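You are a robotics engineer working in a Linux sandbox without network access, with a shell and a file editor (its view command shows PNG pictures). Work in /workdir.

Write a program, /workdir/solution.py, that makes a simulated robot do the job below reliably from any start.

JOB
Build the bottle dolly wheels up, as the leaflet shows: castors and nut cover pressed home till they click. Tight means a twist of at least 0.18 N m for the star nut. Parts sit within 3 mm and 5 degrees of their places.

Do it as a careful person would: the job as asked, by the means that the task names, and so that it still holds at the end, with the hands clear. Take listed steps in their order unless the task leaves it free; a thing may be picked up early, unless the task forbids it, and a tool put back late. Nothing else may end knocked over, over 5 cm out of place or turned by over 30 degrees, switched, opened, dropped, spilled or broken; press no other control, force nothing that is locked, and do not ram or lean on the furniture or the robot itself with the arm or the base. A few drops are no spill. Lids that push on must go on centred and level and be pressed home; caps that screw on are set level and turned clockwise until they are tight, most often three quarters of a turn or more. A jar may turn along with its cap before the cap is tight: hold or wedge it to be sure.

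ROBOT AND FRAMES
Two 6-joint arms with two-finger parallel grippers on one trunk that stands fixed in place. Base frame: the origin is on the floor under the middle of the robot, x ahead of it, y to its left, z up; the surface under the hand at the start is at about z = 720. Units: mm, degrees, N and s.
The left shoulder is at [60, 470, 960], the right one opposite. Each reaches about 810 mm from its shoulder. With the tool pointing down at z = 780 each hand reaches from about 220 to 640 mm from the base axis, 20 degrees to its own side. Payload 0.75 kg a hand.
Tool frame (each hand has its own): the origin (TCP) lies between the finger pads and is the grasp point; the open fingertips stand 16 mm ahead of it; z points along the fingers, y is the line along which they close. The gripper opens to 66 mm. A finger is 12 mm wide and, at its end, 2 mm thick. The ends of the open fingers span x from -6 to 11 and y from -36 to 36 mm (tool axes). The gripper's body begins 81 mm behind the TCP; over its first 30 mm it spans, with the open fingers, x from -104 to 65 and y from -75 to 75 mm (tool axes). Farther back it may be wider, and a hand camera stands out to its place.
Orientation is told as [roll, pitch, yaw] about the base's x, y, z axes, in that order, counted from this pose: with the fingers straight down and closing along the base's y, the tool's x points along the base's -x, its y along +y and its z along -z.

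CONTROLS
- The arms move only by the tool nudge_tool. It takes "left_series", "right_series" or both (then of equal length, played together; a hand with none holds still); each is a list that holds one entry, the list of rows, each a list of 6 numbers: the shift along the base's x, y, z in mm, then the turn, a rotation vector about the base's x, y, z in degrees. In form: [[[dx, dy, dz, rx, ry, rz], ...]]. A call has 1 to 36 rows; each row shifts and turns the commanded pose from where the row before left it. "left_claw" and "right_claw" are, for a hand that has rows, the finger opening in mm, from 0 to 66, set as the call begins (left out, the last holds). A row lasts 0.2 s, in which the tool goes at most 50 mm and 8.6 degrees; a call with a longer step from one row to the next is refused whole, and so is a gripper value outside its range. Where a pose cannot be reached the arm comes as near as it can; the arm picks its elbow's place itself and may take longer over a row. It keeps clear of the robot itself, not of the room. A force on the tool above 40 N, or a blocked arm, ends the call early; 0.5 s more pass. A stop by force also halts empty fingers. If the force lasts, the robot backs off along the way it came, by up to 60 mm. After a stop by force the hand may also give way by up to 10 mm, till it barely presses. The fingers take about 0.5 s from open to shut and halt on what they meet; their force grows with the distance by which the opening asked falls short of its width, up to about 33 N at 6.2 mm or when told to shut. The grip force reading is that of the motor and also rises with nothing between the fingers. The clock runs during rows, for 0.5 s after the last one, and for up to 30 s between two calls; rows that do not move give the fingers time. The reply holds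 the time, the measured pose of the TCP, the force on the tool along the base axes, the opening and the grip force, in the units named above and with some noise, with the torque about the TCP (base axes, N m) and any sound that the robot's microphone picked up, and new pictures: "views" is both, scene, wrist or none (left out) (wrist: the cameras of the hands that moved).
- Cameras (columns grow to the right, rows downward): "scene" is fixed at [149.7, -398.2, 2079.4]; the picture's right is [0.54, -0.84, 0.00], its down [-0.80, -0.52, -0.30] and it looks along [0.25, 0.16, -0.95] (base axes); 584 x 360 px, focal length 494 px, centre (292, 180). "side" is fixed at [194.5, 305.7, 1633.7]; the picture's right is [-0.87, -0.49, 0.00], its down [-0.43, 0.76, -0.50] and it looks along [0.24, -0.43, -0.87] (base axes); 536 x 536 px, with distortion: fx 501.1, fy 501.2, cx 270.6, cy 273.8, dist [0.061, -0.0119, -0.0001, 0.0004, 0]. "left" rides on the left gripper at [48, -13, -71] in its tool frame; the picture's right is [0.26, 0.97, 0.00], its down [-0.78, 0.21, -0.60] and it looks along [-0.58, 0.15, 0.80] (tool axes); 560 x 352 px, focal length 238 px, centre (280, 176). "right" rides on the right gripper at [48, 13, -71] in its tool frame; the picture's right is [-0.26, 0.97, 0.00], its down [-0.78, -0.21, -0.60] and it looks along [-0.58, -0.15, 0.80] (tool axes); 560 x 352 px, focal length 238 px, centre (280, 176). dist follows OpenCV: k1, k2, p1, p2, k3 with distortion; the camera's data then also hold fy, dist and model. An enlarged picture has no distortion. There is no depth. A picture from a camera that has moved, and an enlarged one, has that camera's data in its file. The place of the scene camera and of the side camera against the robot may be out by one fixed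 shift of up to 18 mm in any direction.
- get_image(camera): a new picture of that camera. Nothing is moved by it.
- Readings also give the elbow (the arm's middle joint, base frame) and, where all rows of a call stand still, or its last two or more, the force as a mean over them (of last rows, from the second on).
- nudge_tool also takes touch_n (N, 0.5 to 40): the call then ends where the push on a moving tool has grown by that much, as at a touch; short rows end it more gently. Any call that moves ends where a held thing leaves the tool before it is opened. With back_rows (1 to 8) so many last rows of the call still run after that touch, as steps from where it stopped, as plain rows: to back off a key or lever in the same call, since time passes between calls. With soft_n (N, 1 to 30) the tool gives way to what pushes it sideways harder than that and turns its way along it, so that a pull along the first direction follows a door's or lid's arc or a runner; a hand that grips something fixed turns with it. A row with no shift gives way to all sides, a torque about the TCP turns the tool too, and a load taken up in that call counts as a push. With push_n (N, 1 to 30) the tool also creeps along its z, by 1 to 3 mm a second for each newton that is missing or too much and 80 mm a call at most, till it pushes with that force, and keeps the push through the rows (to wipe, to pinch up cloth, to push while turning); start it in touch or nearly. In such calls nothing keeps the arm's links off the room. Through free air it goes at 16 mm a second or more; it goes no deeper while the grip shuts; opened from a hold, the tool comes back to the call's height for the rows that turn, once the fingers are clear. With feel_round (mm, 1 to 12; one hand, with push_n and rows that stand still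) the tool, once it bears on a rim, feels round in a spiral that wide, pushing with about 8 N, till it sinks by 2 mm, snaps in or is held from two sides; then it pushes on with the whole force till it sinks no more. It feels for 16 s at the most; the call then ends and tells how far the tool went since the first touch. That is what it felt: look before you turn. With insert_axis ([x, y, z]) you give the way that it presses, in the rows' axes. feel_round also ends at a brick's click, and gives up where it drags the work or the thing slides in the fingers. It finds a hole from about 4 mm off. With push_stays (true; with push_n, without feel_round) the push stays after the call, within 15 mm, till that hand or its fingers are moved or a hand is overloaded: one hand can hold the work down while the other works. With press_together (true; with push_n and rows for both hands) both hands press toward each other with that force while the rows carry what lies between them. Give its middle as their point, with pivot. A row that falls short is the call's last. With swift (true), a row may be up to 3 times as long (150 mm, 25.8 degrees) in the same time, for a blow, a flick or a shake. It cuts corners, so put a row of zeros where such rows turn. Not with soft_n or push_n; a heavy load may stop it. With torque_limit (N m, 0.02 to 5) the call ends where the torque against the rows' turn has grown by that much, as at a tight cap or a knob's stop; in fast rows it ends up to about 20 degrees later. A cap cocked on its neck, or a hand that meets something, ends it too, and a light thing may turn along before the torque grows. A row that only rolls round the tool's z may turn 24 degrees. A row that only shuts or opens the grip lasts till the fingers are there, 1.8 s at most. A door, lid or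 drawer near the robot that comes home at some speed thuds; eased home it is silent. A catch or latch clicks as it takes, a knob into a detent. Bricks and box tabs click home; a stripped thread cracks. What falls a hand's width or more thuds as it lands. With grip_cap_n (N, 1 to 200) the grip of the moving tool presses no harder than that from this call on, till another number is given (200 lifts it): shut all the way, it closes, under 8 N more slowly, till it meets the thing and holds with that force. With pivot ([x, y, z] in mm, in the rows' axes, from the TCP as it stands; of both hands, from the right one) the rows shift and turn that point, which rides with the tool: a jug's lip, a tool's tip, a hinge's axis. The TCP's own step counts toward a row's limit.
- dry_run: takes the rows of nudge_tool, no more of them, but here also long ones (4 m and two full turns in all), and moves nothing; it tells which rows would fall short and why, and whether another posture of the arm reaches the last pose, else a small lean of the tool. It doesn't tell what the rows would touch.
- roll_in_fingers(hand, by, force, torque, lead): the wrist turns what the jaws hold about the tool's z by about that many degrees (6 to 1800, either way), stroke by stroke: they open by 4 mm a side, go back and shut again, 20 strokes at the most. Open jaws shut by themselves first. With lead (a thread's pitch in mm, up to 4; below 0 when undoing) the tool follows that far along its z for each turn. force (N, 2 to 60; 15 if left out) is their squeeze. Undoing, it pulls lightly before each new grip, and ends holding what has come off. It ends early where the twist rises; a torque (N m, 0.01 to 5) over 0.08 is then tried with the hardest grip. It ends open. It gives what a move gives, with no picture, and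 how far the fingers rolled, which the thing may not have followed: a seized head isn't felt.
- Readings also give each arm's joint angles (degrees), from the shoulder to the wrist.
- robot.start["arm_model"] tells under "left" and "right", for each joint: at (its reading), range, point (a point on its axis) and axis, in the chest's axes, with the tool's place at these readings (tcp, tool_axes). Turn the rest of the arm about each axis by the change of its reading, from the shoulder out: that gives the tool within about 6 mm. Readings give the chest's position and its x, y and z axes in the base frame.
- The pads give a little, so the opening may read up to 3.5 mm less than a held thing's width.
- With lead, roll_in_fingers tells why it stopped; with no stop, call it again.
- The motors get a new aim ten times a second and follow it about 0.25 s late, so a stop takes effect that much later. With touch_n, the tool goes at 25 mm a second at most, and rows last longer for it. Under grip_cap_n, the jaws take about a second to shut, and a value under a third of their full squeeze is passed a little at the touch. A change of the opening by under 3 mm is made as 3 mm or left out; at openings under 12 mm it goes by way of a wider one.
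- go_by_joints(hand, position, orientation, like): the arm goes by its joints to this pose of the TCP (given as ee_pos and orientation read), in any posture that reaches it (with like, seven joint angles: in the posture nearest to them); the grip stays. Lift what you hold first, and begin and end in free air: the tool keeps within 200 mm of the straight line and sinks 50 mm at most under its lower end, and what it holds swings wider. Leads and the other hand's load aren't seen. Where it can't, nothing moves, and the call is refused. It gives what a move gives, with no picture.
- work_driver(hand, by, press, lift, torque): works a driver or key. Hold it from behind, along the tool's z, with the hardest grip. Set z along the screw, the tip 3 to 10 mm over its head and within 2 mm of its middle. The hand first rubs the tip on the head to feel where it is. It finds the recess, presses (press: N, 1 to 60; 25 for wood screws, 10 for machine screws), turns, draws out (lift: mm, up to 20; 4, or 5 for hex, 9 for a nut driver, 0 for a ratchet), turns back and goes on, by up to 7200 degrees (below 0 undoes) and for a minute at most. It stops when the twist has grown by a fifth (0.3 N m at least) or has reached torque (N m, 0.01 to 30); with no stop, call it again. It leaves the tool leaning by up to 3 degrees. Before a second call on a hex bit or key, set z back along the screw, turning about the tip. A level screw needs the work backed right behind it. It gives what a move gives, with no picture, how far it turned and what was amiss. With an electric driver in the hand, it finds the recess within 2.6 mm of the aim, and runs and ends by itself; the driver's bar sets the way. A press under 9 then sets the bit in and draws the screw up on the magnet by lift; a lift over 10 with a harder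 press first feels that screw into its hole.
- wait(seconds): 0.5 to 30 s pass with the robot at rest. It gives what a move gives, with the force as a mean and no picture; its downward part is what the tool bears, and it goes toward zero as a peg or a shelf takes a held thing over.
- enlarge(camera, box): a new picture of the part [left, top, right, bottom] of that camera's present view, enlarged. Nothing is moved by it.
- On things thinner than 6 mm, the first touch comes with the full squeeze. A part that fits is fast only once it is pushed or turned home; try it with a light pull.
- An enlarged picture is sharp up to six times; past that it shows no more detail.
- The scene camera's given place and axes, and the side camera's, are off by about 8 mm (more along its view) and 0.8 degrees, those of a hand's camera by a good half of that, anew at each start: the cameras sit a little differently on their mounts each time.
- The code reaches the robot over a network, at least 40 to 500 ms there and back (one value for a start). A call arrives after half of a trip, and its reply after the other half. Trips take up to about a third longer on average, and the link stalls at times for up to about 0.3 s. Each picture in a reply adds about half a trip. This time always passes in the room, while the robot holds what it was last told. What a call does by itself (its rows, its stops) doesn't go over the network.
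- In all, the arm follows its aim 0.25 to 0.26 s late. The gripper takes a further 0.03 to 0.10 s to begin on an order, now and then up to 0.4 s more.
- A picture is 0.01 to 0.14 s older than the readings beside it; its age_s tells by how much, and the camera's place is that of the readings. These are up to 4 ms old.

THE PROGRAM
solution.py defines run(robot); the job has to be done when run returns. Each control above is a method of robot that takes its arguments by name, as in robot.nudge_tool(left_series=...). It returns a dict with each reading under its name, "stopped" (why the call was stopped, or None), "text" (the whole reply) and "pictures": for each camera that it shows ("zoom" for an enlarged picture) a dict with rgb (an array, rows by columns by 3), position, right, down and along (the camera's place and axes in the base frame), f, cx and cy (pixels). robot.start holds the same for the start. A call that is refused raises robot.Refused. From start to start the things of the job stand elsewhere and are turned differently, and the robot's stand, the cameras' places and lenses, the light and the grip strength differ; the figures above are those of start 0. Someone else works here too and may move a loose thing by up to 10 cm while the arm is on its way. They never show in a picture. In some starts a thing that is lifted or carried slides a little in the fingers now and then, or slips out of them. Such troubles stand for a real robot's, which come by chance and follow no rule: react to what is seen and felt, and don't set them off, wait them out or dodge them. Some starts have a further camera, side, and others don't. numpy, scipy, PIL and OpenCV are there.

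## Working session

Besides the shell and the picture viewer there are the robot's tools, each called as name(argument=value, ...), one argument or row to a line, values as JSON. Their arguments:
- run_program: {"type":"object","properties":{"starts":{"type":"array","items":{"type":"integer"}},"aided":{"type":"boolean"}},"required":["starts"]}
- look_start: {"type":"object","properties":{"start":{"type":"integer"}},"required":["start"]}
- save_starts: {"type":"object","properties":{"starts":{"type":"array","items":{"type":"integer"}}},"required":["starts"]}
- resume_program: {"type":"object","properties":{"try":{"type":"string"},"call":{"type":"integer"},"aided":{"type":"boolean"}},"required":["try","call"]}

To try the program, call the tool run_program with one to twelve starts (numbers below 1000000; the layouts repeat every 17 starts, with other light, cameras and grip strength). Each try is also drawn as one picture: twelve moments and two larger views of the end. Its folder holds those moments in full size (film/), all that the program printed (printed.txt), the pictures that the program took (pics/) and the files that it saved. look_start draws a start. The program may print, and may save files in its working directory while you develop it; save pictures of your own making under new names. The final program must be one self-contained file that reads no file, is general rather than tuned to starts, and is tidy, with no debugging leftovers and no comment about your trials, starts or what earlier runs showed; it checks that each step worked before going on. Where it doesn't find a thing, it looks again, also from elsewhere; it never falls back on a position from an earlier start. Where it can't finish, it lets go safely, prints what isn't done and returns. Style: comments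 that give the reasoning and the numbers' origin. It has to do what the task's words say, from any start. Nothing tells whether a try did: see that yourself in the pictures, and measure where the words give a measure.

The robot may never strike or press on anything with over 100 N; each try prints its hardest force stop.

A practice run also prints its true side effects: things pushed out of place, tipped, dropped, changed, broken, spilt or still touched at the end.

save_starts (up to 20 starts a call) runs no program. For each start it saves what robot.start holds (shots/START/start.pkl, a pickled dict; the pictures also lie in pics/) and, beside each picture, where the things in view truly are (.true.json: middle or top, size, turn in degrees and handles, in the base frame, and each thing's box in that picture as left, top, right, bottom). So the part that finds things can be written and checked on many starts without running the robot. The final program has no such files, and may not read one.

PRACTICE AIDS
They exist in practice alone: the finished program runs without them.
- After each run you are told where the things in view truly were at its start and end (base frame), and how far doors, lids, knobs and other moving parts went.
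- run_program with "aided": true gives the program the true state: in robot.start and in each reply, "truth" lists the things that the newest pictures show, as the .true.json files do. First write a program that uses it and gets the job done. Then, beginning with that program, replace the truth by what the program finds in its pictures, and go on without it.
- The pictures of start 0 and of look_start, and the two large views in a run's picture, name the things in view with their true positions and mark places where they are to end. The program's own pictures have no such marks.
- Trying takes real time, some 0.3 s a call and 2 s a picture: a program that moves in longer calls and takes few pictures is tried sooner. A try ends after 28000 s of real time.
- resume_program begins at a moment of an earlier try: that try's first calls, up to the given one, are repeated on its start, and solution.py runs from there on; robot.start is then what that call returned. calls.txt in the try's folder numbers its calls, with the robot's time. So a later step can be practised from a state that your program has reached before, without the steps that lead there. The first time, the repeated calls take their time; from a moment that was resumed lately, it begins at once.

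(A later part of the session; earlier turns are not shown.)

View /workdir/view/a.png

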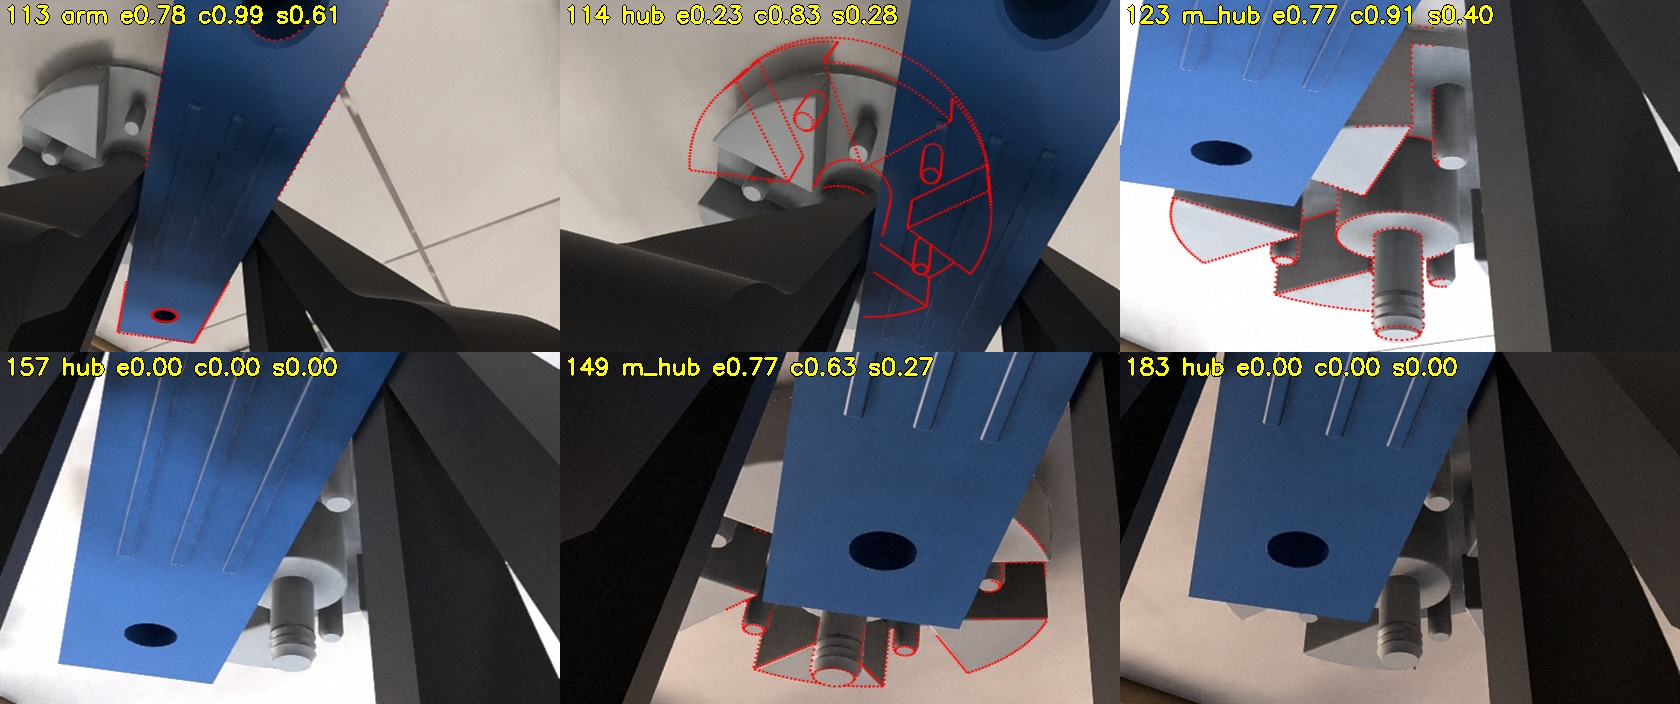

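```bash
cd /workdir; wc -l src/*.py dev/*.py; cat src/a_geom.py src/b_shape.py src/c_parts.py
```

```text
   121 src/a_geom.py
   141 src/b_shape.py
   136 src/c_parts.py
   246 src/d_vision.py
   260 src/e_hand.py
   106 src/f_bench.py
   189 src/g_look.py
   114 src/h_calibrate.py
   161 src/i_handle.py
   159 src/j_dolly.py
   195 src/k_job.py
    29 dev/base0.py
     4 dev/build.py
    63 dev/ex1.py
   117 dev/fit0.py
     8 dev/fits.py
   115 dev/hooks.py
    41 dev/kin0.py
     9 dev/logmont.py
    22 dev/m1.py
    14 dev/m2.py
     8 dev/m3.py
    30 dev/m4.py
    18 dev/m5.py
    13 dev/m6.py
    14 dev/mont.py
    31 dev/off.py
    20 dev/plan.py
     6 dev/sub.py
    18 dev/t1.py
     8 dev/t10.py
     8 dev/t11.py
    11 dev/t2.py
    29 dev/t3.py
     8 dev/t4.py
    16 dev/t5.py
    28 dev/t6.py
     9 dev/t7.py
    32 dev/t9.py
    46 dev/v0.py
  2603 total
import copy
import functools
import itertools

import cv2
import numpy as np
from scipy.optimize import least_squares
from scipy.spatial import ConvexHull, cKDTree
from scipy.spatial.transform import Rotation

# ---------------------------------------------------------------------------------------------
# Geometry. Poses are 4 x 4 matrices, lengths mm, angles degrees.
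# ---------------------------------------------------------------------------------------------

UP = np.array([0.0, 0.0, 1.0])
DOWN_AXES = np.diag([-1.0, 1.0, -1.0])  # the tool's axes at orientation [0, 0, 0]


def unit(v):
    v = np.asarray(v, float)
    return v / np.maximum(np.linalg.norm(v, axis=-1, keepdims=True), 1e-12)


def rot(vector):
    return Rotation.from_rotvec(np.asarray(vector, float), degrees=True).as_matrix()


def rotvec(matrix):
    return Rotation.from_matrix(matrix).as_rotvec(degrees=True)


def about(axis, angle):
    """Rotation about the x, y or z axis (0, 1, 2); the angle may be an array."""
    angle = np.radians(np.asarray(angle, float))
    i, j = (axis + 1) % 3, (axis + 2) % 3
    m = np.zeros(angle.shape + (3, 3))
    m[..., axis, axis] = 1
    m[..., i, i] = m[..., j, j] = np.cos(angle)
    m[..., j, i] = np.sin(angle)
    m[..., i, j] = -np.sin(angle)
    return m


def rx(angle):
    return about(0, angle)


def ry(angle):
    return about(1, angle)


def rz(angle):
    return about(2, angle)


def pose(position=(0, 0, 0), axes=None):
    position = np.asarray(position, float)
    axes = np.eye(3) if axes is None else np.asarray(axes)
    t = np.zeros(np.broadcast_shapes(position.shape[:-1], axes.shape[:-2]) + (4, 4))
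    t[..., :3, :3], t[..., :3, 3], t[..., 3, 3] = axes, position, 1
    return t


def inv(t):
    back = np.swapaxes(t[..., :3, :3], -1, -2)
    return pose(-(back @ t[..., :3, 3:])[..., 0], back)


def place(t, points):
    return np.asarray(points, float) @ t[:3, :3].T + t[:3, 3]


def shifted(t, shift):
    return pose(shift) @ t


def turned(t, vector, centre):
    """The pose t, turned by a rotation vector about a point."""
    return pose(centre, rot(vector)) @ pose(-np.asarray(centre, float)) @ t


def heading(v):
    return np.degrees(np.arctan2(v[..., 1], v[..., 0]))


def wrap(angle, period=360.0):
    return (angle + period / 2) % period - period / 2


def angle_between(a, b):
    return np.degrees(np.arccos(np.clip(np.sum(unit(a) * unit(b), -1), -1, 1)))


def swing(a, b):
    """The smallest rotation vector that takes direction a to direction b."""
    return unit(np.cross(a, b)) * angle_between(a, b)


def nearest_turn(where, like, repeats):
    """A pose turned about its own z, by whole steps of so many to a turn (0: by any amount), to
    come nearest to another."""
    turn = heading((where[:3, :3].T @ like[:3, :3])[:, 0])
    return where @ pose(axes=rz(turn - wrap(turn, 360 / repeats) if repeats else turn))


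def circle(radius, centre=(0, 0), start=0.0, end=360.0, step=10.0):
    a = np.radians(np.linspace(start, end, int(np.ceil(abs(end - start) / step)) + 1))
    return np.stack([np.cos(a), np.sin(a)], 1) * radius + centre


def prism(outline, low, high):
    return np.vstack([np.c_[outline, np.full(len(outline), float(z))] for z in (low, high)])


def lathe(profile, centre=(0, 0), step=10.0):
    """Corners of a body of revolution about z from its (radius, height) pairs."""
    return np.vstack([prism(circle(r, centre, step=step)[:-1], z, z) for r, z in profile])


def box(x, y, z):
    return np.array(list(itertools.product(x, y, z)), float)


# ---------------------------------------------------------------------------------------------
# Shapes: unions of convex solids, with samples along the edges that a picture can show.
# ---------------------------------------------------------------------------------------------

PAINTS = ('yellow', 'blue', 'brown', 'dark', 'tyre', 'grey')


class Shape:
    """A part's model. Each solid is (corners, colour); each hole is the (centre, radius, normal)
    of a round rim in one of its faces, or up to 2 mm under it."""

    def __init__(self, solids, holes=(), spacing=1.5, crispness=1.0):
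        self.crispness = crispness  # how much better than most shapes' its edges show
        self.corners, self.planes, self.colours, self._sketches = [], [], [], {}
        edges, skin = [], []
        for corners, colour in solids:
            hull = ConvexHull(np.unique(np.round(corners, 6), axis=0))
            self.corners.append(hull.points[hull.vertices])
            self.planes.append(np.unique(np.round(hull.equations, 5), axis=0))
            self.colours.append(colour)
            edges += self._hull_edges(hull)
            skin.append(self._hull_skin(hull, 2 * spacing))
        for centre, radius, normal in holes:
            normal = np.array(normal, float)
            axes = rot(swing(UP, normal)) if normal[2] > -0.99 else rx(180)
            rim = np.c_[circle(radius), np.zeros(37)] @ axes.T + centre
            edges += [(a, b, normal, normal, True) for a, b in zip(rim, rim[1:])]
        self._sample_edges(edges, spacing)
        self.skin, self.skin_normals = (np.vstack(c) for c in zip(*skin))
        self.skin_colours = np.repeat(self.colours, [len(s[0]) for s in skin])
        outer = self.depth(self.skin + 0.2 * self.skin_normals) < 0
        self.skin, self.skin_normals = self.skin[outer], self.skin_normals[outer]
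        self.skin_colours = self.skin_colours[outer]
        every = np.vstack(self.corners)
        self.hull = every[ConvexHull(every).vertices]
        self.centre = (every.min(0) + every.max(0)) / 2
        self.radius = np.linalg.norm(every - self.centre, axis=1).max()

    @staticmethod
    def _hull_edges(hull):
        """Edges as (end, end, normal, normal, sharp). A soft edge shows only as an outline."""
        found = []
        for face, others in enumerate(hull.neighbors):
            for opposite, other in enumerate(others):
                n1, n2 = hull.equations[face, :3], hull.equations[other, :3]
                if other > face and n1 @ n2 < 0.9999:
                    a, b = hull.points[np.delete(hull.simplices[face], opposite)]
                    found.append((a, b, n1, n2, n1 @ n2 < 0.8))
        return found

    @staticmethod
    def _hull_skin(hull, spacing):
        """Points spread evenly over the surface, with their normals."""
        a, b, c = np.moveaxis(hull.points[hull.simplices], 1, 0)
        area = np.cumsum(np.linalg.norm(np.cross(b - a, c - a), axis=1) / 2)
        k = np.arange(int(area[-1] / spacing ** 2) + 1) + 0.5
        face = np.searchsorted(area, k / len(k) * area[-1])
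        u, v = np.sqrt(k * 0.7548776662 % 1)[:, None], (k * 0.5698402910 % 1)[:, None]
        return a[face] * (1 - u) + (b[face] * (1 - v) + c[face] * v) * u, hull.equations[face, :3]

    def _sample_edges(self, edges, spacing):
        a, b, n1, n2, sharp = (np.array(c) for c in zip(*edges))
        length = np.linalg.norm(b - a, axis=1)
        count = np.maximum(1, np.round(length / spacing).astype(int))
        e = np.repeat(np.arange(len(a)), count)
        part = np.concatenate([(np.arange(n) + 0.5) / n for n in count])[:, None]
        points = a[e] + (b - a)[e] * part
        # Drop what is buried, and seams where two solids are flush: there, material fills half
        # of a small ring round the edge.
        across = np.cross(unit(b - a), n1)[e]
        ring = circle(0.3, start=15, end=345, step=30)
        rim = (n1 == n2).all(1)[e]
        surface = points + n1[e] * (rim * np.clip(self.depth(points), 0, 2))[:, None]
        filled = sum(self.depth(surface + u * n1[e] + v * across) > 0 for u, v in ring)
        keep = (filled < len(ring)) & ~(sharp[e] & (filled == len(ring) // 2) & ~rim)
        e = e[keep]
        self.points, self.surface, self.tangents = points[keep], surface[keep], unit(b - a)[e]
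        self.normals, self.sharp = np.stack([n1[e], n2[e]]), sharp[e]
        self.lengths = (length / count)[e]

    def depth(self, points, least=-4.0):
        """How far each point lies inside the shape; below 0, down to least, about how far outside."""
        depth = np.full(len(points), least)
        for corners, planes in zip(self.corners, self.planes):
            near = np.maximum(corners.min(0) - points, points - corners.max(0)).max(1) < -least
            depth[near] = np.maximum(depth[near], -(points[near] @ planes[:, :3].T + planes[:, 3]).max(1))
        return depth

    def distance(self, points, limit):
        """About how far outside the nearest of the points is, if that is less than limit."""
        points = points[np.linalg.norm(points - self.centre, axis=1) < self.radius + max(limit, 0)]
        for corners, planes in zip(self.corners, self.planes) if len(points) else ():
            near = points[np.maximum(corners.min(0) - points, points - corners.max(0)).max(1) < limit]
            limit = (near @ planes[:, :3].T + planes[:, 3]).max(1).min(initial=limit)
        return limit

    def hides(self, eye, points, swell=-0.15):
        """Whether the shape, grown by swell, lies between the eye and each point."""
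        hidden = np.zeros(len(points), bool)
        rays = eye - points
        for corners, planes in zip(self.corners, self.planes):
            middle = corners.mean(0)
            size = np.linalg.norm(corners - middle, axis=1).max() + max(swell, 0)
            off = np.linalg.norm(np.cross(middle - points, unit(rays)), axis=1)
            near = np.flatnonzero(~hidden & (off < size))
            height = points[near] @ planes[:, :3].T + planes[:, 3] - swell
            slope = rays[near] @ planes[:, :3].T
            cut = -height / np.where(np.abs(slope) < 1e-9, 1e-9, slope)
            enters = np.where(slope < -1e-9, cut, 0).max(1, initial=0)
            leaves = np.where(slope >= -1e-9, cut, 1).min(1, initial=1)
            hidden[near] = enters < leaves
        return hidden

    def visible_edges(self, eye):
        front = np.sum(self.normals * unit(eye - self.points), 2) > 0.02
        seen = np.flatnonzero(np.where(self.sharp, front.any(0), front[0] != front[1]))
        return seen[~self.hides(eye, self.surface[seen])]

    def visible_skin(self, eye):
        seen = np.flatnonzero(np.sum(self.skin_normals * unit(eye - self.skin), 1) > 0.25)
        return seen[~self.hides(eye, self.skin[seen])]

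    def sketch(self, eye):
        """A few edge and skin samples that show from about this direction, with the skin samples'
        paints and weights. They are kept, since a search asks for the same directions again."""
        key = tuple(np.round(unit(eye - self.centre) * 6).astype(int))
        if key not in self._sketches:
            eye = self.centre + unit(key) * np.linalg.norm(eye - self.centre)
            edges, skin = self.visible_edges(eye), self.visible_skin(eye)
            groups = [skin[self.skin_colours[skin] == paint] for paint in PAINTS]
            groups = [thinned(g, min(24, int(2 * len(g) ** 0.5))) for g in groups]
            paints = np.repeat(np.arange(len(PAINTS)), [len(g) for g in groups])
            self._sketches[key] = (thinned(edges, 90), np.concatenate(groups), paints,
                                   np.full(len(paints), 1 / max(len(paints), 1)))
        return self._sketches[key]


def thinned(items, count):
    return items[np.linspace(0, len(items) - 1, min(count, len(items))).astype(int)]


# ---------------------------------------------------------------------------------------------
# The parts, with dimensions measured from close pictures. Each has its origin at the bottom, on
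# its axis, and z up as it sits in the finished dolly.
# ---------------------------------------------------------------------------------------------

TABLE = 720.0  # as the task gives it; the calibration measures heights from here
TRAY_FLOOR = 4.0
ARM_RADIUS, SOCKET_X, DOLLY_RADIUS = 88.4, 49.0, 152.4
DECK = 27.0  # the height of the hub's boss and of the mounted arms
STEM = 18.0


def hub_solids():
    rim, half_slot = 62.0, 15.7
    solids = [lathe([(rim, 0), (rim, 5.2)], step=6), lathe([(16.9, 5.2), (16.9, 26.8)]),
              lathe([(6.5, 26.8), (6.5, 49.4), (5.6, 51)], step=15)]
    corner = np.degrees(np.arcsin(half_slot / rim))
    wedge = np.vstack([circle(rim, start=corner, end=72 - corner, step=6),
                       circle(half_slot / np.sin(np.radians(36)), start=36, end=36)])
    for k in range(5):
        solids += [prism(wedge, 5.2, 26.6) @ rz(72 * k).T,
                   lathe([(3.95, 5.2), (3.95, 23.3), (3.3, 24.6)], (42.2, 0), step=20) @ rz(72 * k).T]
    return [(s, 'grey') for s in solids], []


def arm_solids():
    outline = np.vstack([circle(15.3, (SOCKET_X, 0), -90, 90), [(-64.4, 15.3), (-64.4, -15.3)]])
    return ([(prism(outline, 5.2, DECK), 'blue'), (lathe([(15.3, 0), (15.3, 5.2)], (SOCKET_X, 0)), 'blue')],
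            [((-46.2, 0, DECK), 4.5, UP), ((SOCKET_X, 0, DECK - 1.4), 5.6, UP)])


def plate_solids():
    return ([(lathe([(52, 0), (52, 4)], step=6), 'grey'), (lathe([(18.7, 4), (18.7, 15)]), 'grey')],
            [((0, 0, 15), 7.2, UP)])


def nut_solids():
    point = np.array([(0, 0), (14.9, 8.6), (22.3, 2), (22.3, -2), (14.9, -8.6)])
    solids = [lathe([(23, 0), (23, 2)]), lathe([(6.5, 14.5), (6.5, 21)], step=15)]
    solids += [prism(point, 2, 14.5) @ rz(60 * k).T for k in range(6)]
    return [(s, 'dark') for s in solids], []


def cover_solids():
    return [(lathe([(14, 0), (14, 10.5)]), 'yellow')], []


def castor_solids():
    """The wheel trails towards +x and its axle lies along y."""
    ear = np.vstack([circle(10.6, (7.7, 49), 0, 180, 15), [(-12.4, 24), (13, 24)]])
    tread = [(16.8 + 3.2 * np.cos(a), side * (5.9 + 3.2 * np.sin(a)))
             for a in np.radians([0, 22, 45, 68, 90]) for side in (1, -1)]
    sideways = [(prism(ear, 11.1, 13.9), 'dark'), (prism(ear, -11.1, -13.9), 'dark'),
                (lathe(tread, (9.9, 52)), 'tyre'), (lathe([(13.4, -9.4), (13.4, 9.4)], (9.9, 52)), 'yellow')]
    solids = [(corners @ rx(90).T, paint) for corners, paint in sideways]
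    solids += [(lathe([(4.4, 0), (5.4, 1.5), (5.4, STEM)], step=20), 'steel'),
               (lathe([(12.9, STEM), (12.9, 24)], step=15), 'steel'),
               (box((-12.4, 13), (-11.1, 11.1), (24, 27)), 'dark')]
    return solids, [((9.9, side * 13.9, 52), 3, (0, side, 0)) for side in (1, -1)]


def tray_solids():
    solids = [box((-155.5, 155.5), (-103.5, 103.5), (0, TRAY_FLOOR))]
    for side in (1, -1):
        solids += [box((side * 155.5, side * 153.5), (-103.5, 103.5), (TRAY_FLOOR, 11)),
                   box((-153.5, 153.5), (side * 103.5, side * 101.5), (TRAY_FLOOR, 11))]
    return [(s, 'brown') for s in solids], []


def rack_solids():
    """The tray that also holds the block with the castors' holes."""
    holes = [(34.7, -62), (34.7, 0), (34.7, 62), (106.5, -31), (106.5, 31)]
    return (tray_solids()[0] + [(box((9.4, 134.4), (-97.3, 97.3), (TRAY_FLOOR, 24)), 'wood')],
            [((x, y, 24), 6, UP) for x, y in holes])


class Kind:
    """A kind of thing: its model, how often it repeats in a turn about z (0: it is round), and
    its usual and its rare stances, each as groups of (turns, height of what it stands on)."""

    def __init__(self, name, model, spacing, repeats, usual, rare=(), crispness=1.0):
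        self.name, self.model, self.repeats = name, model, repeats
        self.shape = Shape(*model, spacing, crispness)
        self.usual, self.rare = ([pose([0, 0, TABLE + floor - (self.shape.hull @ r[2]).min()], r)
                                  for turns, floor in groups for r in turns] for groups in (usual, rare))

    def nearest_twin(self, where, like):
        """Of the poses that look the same as this one, the one nearest to another."""
        return nearest_turn(where, like, self.repeats)


def yawed(step, leans=(np.eye(3),), span=360):
    return [rz(a) @ lean for a in np.arange(0, span, step) for lean in leans]


LEVEL = [np.eye(3)]
LYING = yawed(15, [ry(tilt) @ rz(roll) for tilt in (70, 90, 110) for roll in range(0, 360, 30)])
HUB = Kind('hub', hub_solids(), 1.5, 5, [(yawed(8, span=72), 0)])
# A loose arm slopes by nearly 3 degrees, since its round end stands on the socket's boss.
ARM = Kind('arm', arm_solids(), 1.5, 1, [(yawed(6, [ry(-2.6)]), 3)],
           [(yawed(6, [rx(90), rx(-90), rx(180)]), 2), (yawed(6), 20), (yawed(6, [ry(12), ry(-14)]), 0)], 1.15)
PLATE = Kind('clamp plate', plate_solids(), 1.5, 0, [(LEVEL, 4)], [(LEVEL, 26), (yawed(30, [rx(12)]), 2)])
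NUT = Kind('star nut', nut_solids(), 1.0, 6, [(yawed(12, span=60), 4)],
           [(yawed(12, span=60), 28), (yawed(30, [rx(158), rx(90)]), 2)])
COVER = Kind('nut cover', cover_solids(), 1.0, 0, [(LEVEL, 4)], [(LEVEL, 28), (yawed(20, [rx(90)], 180), 2)])
CASTOR = Kind('castor', castor_solids(), 1.0, 1, [(yawed(15), 6), (LYING, 2)], [(LYING, 24)])
TRAY = Kind('arm tray', tray_solids(), 4.0, 2, [(yawed(4, span=180), 0)])
RACK = Kind('castor tray', rack_solids(), 4.0, 1, [(yawed(4), 0)])


def assembly(members):
    """The kind of thing that (kind, pose) pairs make together."""
    solids = [(place(at, corners), paint) for kind, at in members for corners, paint in kind.model[0]]
    holes = [(place(at, centre), radius, at[:3, :3] @ normal)
             for kind, at in members for centre, radius, normal in kind.model[1]]
    return Kind('dolly', (solids, holes), 2.0, 1, [(yawed(3), 0)])


# The gripper in its tool frame, from the task's figures and from pictures of it. A finger is a
# wedge whose inner face, at y = 0, leans outward behind the pad.
FINGER_CORNERS = np.vstack([box((-6, 6), (0, 2), (16,)), box((-11, 12), (0, 9), (-2,)),
                            box((-22, 25), (3, 24), (-40,)), box((-28, 33), (4, 27), (-52, -66)),
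                            box((-24, 28), (4, 27), (-80,))])
FINGERS = [Shape([(FINGER_CORNERS * [1, side, 1], 'dark')], spacing=2.5) for side in (1, -1)]
PALM = Shape([(box((-37, 37), (-79, 79), (-108, -78)), 'dark'),    # the fingers' rail
              (box((-40, 40), (-32, 32), (-235, -108)), 'dark'),   # the wrist
              (box((-113, -40), (-29, 29), (-153, -106)), 'dark'),  # the bracket behind
              (box((37, 69), (-26, 26), (-97, -70)), 'dark')],     # the camera
             spacing=6.0)
FOREARM = Shape([(box((-40, 40), (-40, 40), (-330, 30)), 'dark')], spacing=10.0)
# The deck that the arms stand on reaches out over the table's edge.
ROBOT_DECK = Shape([(box((-260, 188), (-610, 610), (780, 836)), 'dark')], spacing=60.0)
# The leaflet is an A3 card that leans back by 27 degrees; this wall, leaning by 20, stands for it.
WALL = Shape([(box((0, 200), (-330, 330), (-100, 330)) @ ry(20).T, 'white')], spacing=60.0)
```

```bash
cd /workdir; cat src/d_vision.py
```

```text
# ---------------------------------------------------------------------------------------------
# Vision: parts are found by matching their models' edges and colours to a picture.
# ---------------------------------------------------------------------------------------------

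def ramp(value, low, high):
    return np.clip((value - low) / (high - low), 0, 1)


def camera_pose(data):
    u, _, v = np.linalg.svd(np.array([data['right'], data['down'], data['along']]).T)
    return pose(data['position'], u @ v)


def sample(image, pixels):
    pixels = pixels.astype(np.float32)
    return cv2.remap(image, pixels[..., 0], pixels[..., 1], cv2.INTER_LINEAR,
                     borderMode=cv2.BORDER_REPLICATE)


class View:
    """A camera's lens and pose, and the (shape, pose) pairs that may be in the way of what is
    looked for."""

    def __init__(self, data, camera, blockers=()):
        self.pose, self.blockers = camera, list(blockers)
        self.f, self.centre = data['f'], np.array([data['cx'], data['cy']]) - 0.5
        self.size = np.array(data['rgb'].shape[1::-1])

    def project(self, points):
        v = (points - self.pose[:3, 3]) @ self.pose[:3, :3]
        return v[..., :2] / np.maximum(v[..., 2:], 1e-3) * self.f + self.centre

    def shows(self, points):
        """Which of the points are in the frame and not hidden."""
        pixels = self.project(points)
        free = ((pixels > 3) & (pixels < self.size - 4)).all(1)
        for shape, where in self.blockers:
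            back = inv(where)
            free[free] = ~shape.hides(place(back, self.pose[:3, 3]), place(back, points[free]), 0.8)
        return free

    def scale(self, point):
        """Pixels per mm at a point."""
        return self.f / max((point - self.pose[:3, 3]) @ self.pose[:3, 2], 1)


class Picture(View):
    """A view with its undistorted image."""

    def __init__(self, data, camera, blockers=()):
        super().__init__(data, camera, blockers)
        self.rgb = data['rgb']
        # On a log scale an edge is as strong in shade as in sunlight.
        self.log = cv2.GaussianBlur(np.log(self.rgb.astype(np.float32) + 25), (0, 0), 0.8)

    def colours(self):
        """For each paint, how well each pixel suits it. The ranges overlap generously, for the
        light's colour and strength vary."""
        r, g, b = np.moveaxis(cv2.GaussianBlur(self.rgb.astype(np.float32) + 8, (0, 0), 0.8), 2, 0)
        warmth, gold, light = (r - b) / (r + b), (g - b) / (g + b), (r + g + b) / 3
        neutral = ramp(warmth, 0.30, 0.20) * ramp(warmth, -0.22, -0.12)
        return {'yellow': ramp(gold + 0.12 * ramp(r, 225, 255), 0.21, 0.31) * ramp(r, 70, 110),  # glare pales it
                'blue': ramp(warmth, -0.10, -0.22) * ramp(gold, -0.02, -0.07),
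                'brown': ramp(warmth, 0.10, 0.18) * ramp(gold, 0.34, 0.26),
                'dark': ramp(light, 115, 80) * ramp(np.abs(warmth), 0.36, 0.24),
                'tyre': neutral * ramp(light, 45, 70) * ramp(light, 190, 150),
                'grey': neutral * ramp(light, 60, 95)}

    def behind(self, blockers):
        """The same picture, knowing of more things in the way."""
        picture = copy.copy(self)
        picture.colours, picture.blockers = self.colours, self.blockers + list(blockers)
        return picture


def offset(a, b, centre):
    """Shift and turn, about the body's point centre, that take pose b to pose a."""
    return np.r_[place(a, centre) - place(b, centre), rotvec(a[:3, :3] @ b[:3, :3].T)]


def moved(t, step, centre):
    return shifted(turned(t, step[3:], place(t, centre)), step[:3])


class Sighting:
    """A fitted pose. edges and colour are the shares of the visible edges and surface that the
    picture bears out, seen is the share of the edges that were in view, and information is the
    inverse covariance of the pose that the picture alone gives."""

    def __init__(self, where, edges=0.0, colour=0.0, seen=0.0, information=None):
        self.pose, self.edges, self.colour, self.seen = where, edges, colour, seen
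        self.information = information

    @property
    def score(self):
        return (2 * self.edges + self.colour) / 3


def edge_evidence(picture, shape, where, reach):
    """Searches across each visible model edge for steps in brightness. Returns the places of
    the steps (pixels), their strengths (0 to 1), how a change of pose moves each edge, each
    sample's length in pixels, and the share of the edges in view."""
    index = shape.visible_edges(place(inv(where), picture.pose[:3, 3]))
    free = picture.shows(place(where, shape.points[index]))
    seen = shape.lengths[index][free].sum() / max(shape.lengths[index].sum(), 1e-9)
    index = index[free]
    if len(index) < 12:
        return None
    points = place(where, shape.points[index])
    pixels = picture.project(points)
    along = (picture.project(points + 0.1 * shape.tangents[index] @ where[:3, :3].T) - pixels) * 10
    lengths, along = np.linalg.norm(along, axis=1) * shape.lengths[index], unit(along)
    across = along[:, ::-1] * [1, -1]
    steps = np.arange(-reach - 2, reach + 3)
    line = pixels[:, None] + steps[:, None] * across[:, None]
    profile = sum(sample(picture.log, line + k * along[:, None]) for k in (-1.5, 0, 1.5)) / 3
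    slope = np.linalg.norm(profile[:, 2:] - profile[:, :-2], axis=2) / 2
    a, b, c = slope[:, :-2], slope[:, 1:-1], slope[:, 2:]
    peak = (b > a) & (b >= c)
    places = steps[2:-2] + peak * 0.5 * (a - c) / np.minimum(a - 2 * b + c, -1e-9)
    strengths = peak * b ** 2 / (b ** 2 + 0.03 ** 2)  # 0.03 a pixel is well over the grain
    v = place(inv(picture.pose), points)
    pull = np.c_[across, -np.sum(across * v[:, :2], 1) / v[:, 2]] * picture.f / v[:, 2:]
    pull = pull @ picture.pose[:3, :3].T
    jacobian = np.c_[pull, np.radians(np.cross(points - place(where, shape.centre), pull))]
    return places, strengths, jacobian, lengths, seen


def colour_match(picture, shape, where):
    index = shape.visible_skin(place(inv(where), picture.pose[:3, 3]))
    index = index[picture.shows(place(where, shape.skin[index]))]
    pixels = picture.project(place(where, shape.skin[index]))
    shares, weights = [0.0], [1e-3]
    for paint, suits in picture.colours.items():
        own = pixels[shape.skin_colours[index] == paint]
        if len(own):
            shares.append(sample(suits, own[None]).mean())
            weights.append(len(own) ** 0.5)  # small patches tell as much as they can
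    return np.average(shares, weights=weights)


def fit(picture, shape, where, spread, prior=None, capture=4.0):
    """Fits a pose to the picture's edges, from at most about capture mm off. The edges pull
    first from afar and then from ever nearer. spread is the doubt about the prior pose: six
    standard deviations along and about the base's axes, or a covariance."""
    prior = where if prior is None else prior
    spread = np.asarray(spread, float)
    stiffness = np.diag(spread ** -2) if spread.ndim == 1 else np.linalg.inv(spread)
    widest = np.clip(capture * picture.scale(place(where, shape.centre)) / 1.5, 1.5, 14)
    for width in np.geomspace(widest, 1.0, 2 + int(np.log(widest) / np.log(1.7))):
        evidence = edge_evidence(picture, shape, where, int(2.5 * width + 2))
        if evidence is None:
            return Sighting(where)
        places, strengths, jacobian, lengths, seen = evidence
        pull_back, step = stiffness @ offset(prior, where, shape.centre), np.zeros(6)
        for _ in range(6):
            votes = strengths * np.exp(-0.5 * ((places - (jacobian @ step)[:, None]) / width) ** 2)
            total = votes.sum(1)
            # Errors along an edge go together: count one measurement for every 20 pixels.
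            weights = total / (total + 0.3) * lengths / 20 / (0.7 * width) ** 2
            information = jacobian.T @ (jacobian * weights[:, None])
            targets = np.sum(votes * places, 1) / (total + 1e-9)
            step = np.linalg.solve(information + stiffness, jacobian.T @ (weights * targets) + pull_back)
        where = moved(where, step, shape.centre)
    support = (strengths * np.exp(-0.5 * ((places - (jacobian @ step)[:, None]) / 1.2) ** 2)).max(1)
    return Sighting(where, np.average(support, weights=lengths) / shape.crispness,
                    colour_match(picture, shape, where), seen, information)


def plan_features(picture, centre, height, half, grain):
    """The picture as seen on a level plane at this height, in cells of grain mm: eight layers
    for edges by their direction, then one for each paint."""
    ticks = np.arange(-half, half + 1) * grain
    grid = np.stack([*np.meshgrid(ticks + centre[0], ticks + centre[1], indexing='ij'),
                     np.full((len(ticks),) * 2, height)], -1)
    pixels = picture.project(grid)
    blur = max(0.3, 0.4 * grain * picture.scale(np.r_[centre[:2], height]))
    plan = sample(cv2.GaussianBlur(picture.log, (0, 0), blur), pixels)
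    gx, gy = cv2.Sobel(plan, -1, 0, 1) / 8, cv2.Sobel(plan, -1, 1, 0) / 8
    energy = np.sum(gx * gx + gy * gy, 2) + 0.04 ** 2
    c, s = np.sum(gx * gx - gy * gy, 2) / energy, np.sum(2 * gx * gy, 2) / energy
    edges = [np.maximum(c * np.cos(a) + s * np.sin(a), 0) ** 2 for a in np.arange(8) * np.pi / 4]
    edges = np.array([cv2.GaussianBlur(cv2.dilate(e.astype(np.float32), None), (0, 0), 0.8) for e in edges])
    paints = [sample(cv2.GaussianBlur(p, (0, 0), blur), pixels) for p in picture.colours.values()]
    # Print and clutter have edges in all directions, so only the excess in one direction counts.
    layers = np.concatenate([1.5 * (edges - 0.7 * edges.mean(0)), paints]).astype(np.float32)
    coarse = grid[::4, ::4]
    free = picture.shows(coarse.reshape(-1, 3)).reshape(coarse.shape[:2])
    hidden = ~np.kron(free, np.ones((4, 4), bool))[:len(ticks), :len(ticks)]
    layers[:8, hidden], layers[8:, hidden] = 0.15, 0.3
    return layers


def template(picture, shape, where, height, grain):
    """The layers, cells (from the shape's centre) and weights at which plan_features should be
    high when the shape has this pose."""
    eye, middle = picture.pose[:3, 3], place(where, shape.centre)
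    edges, skin, paints, weights = shape.sketch(place(inv(where), eye))

    def on_plane(points):
        points = place(where, points)
        return (eye + (points - eye) * (height - eye[2]) / (points[:, 2:] - eye[2]) - middle)[:, :2]

    spots = on_plane(shape.points[edges])
    ways = heading(on_plane(shape.points[edges] + 0.1 * shape.tangents[edges]) - spots) + 90
    layers = np.r_[np.round(ways / 22.5) % 8, 8 + paints].astype(int)
    cells = np.round(np.vstack([spots, on_plane(shape.skin[skin])]) / grain).astype(int)
    return layers, cells, np.r_[np.full(len(edges), 0.6 / len(edges)), 0.4 * weights].astype(np.float32)


def sweep(picture, shape, stances, centre, reach, count):
    """Tries each stance (a pose, of which the turn and height count) at every place within
    reach of centre, and returns the count best as (score, pose)."""
    grain = np.clip(shape.radius / 22, 1.0, 2.5)
    height = np.mean([place(s, shape.centre)[2] for s in stances])
    # One template serves for a tile so small that the view's direction changes by 10 degrees.
    distance = np.linalg.norm(picture.pose[:3, 3] - [*centre[:2], height])
    tiles = int(np.ceil(reach / (0.18 * distance)))
    span = int(np.ceil(reach / tiles / grain / 2)) * 2
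    rim = int(2.2 * shape.radius / grain)
    half = span + rim
    i, j = (a.ravel() for a in np.meshgrid(*[np.arange(-span, span + 1, 2 if reach > 15 else 1)] * 2))
    found = []
    for tile in itertools.product((np.arange(tiles) * 2 + 1 - tiles) * reach / tiles, repeat=2):
        middle = np.r_[np.asarray(centre[:2]) + tile, height]
        corners = middle + box((-span * grain, 0, span * grain), (-span * grain, 0, span * grain), (0,))
        if not picture.shows(corners).any():
            continue
        layers, side = plan_features(picture, middle, height, half, grain).ravel(), 2 * half + 1
        best, which, poses = np.full(len(i), -1.0), np.zeros(len(i), int), []
        for k, stance in enumerate(stances):
            poses.append(shifted(stance, [*(middle - place(stance, shape.centre))[:2], 0]))
            kinds, cells, weights = template(picture, shape, poses[-1], height, grain)
            cells = np.clip(cells, -rim, rim) + half
            scores = layers[(i * side + j)[:, None] + ((kinds * side + cells[:, 0]) * side + cells[:, 1])] @ weights
            top = scores.argmax()
            found.append((scores[top], shifted(poses[k], [i[top] * grain, j[top] * grain, 0])))
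            which[scores > best], best = k, np.maximum(best, scores)
        for _ in range(count):
            top = best.argmax()
            found.append((best[top], shifted(poses[which[top]], [i[top] * grain, j[top] * grain, 0])))
            best[np.hypot(i - i[top], j - j[top]) * grain < 14] = -1
    return sorted(found, key=lambda f: -f[0])
```

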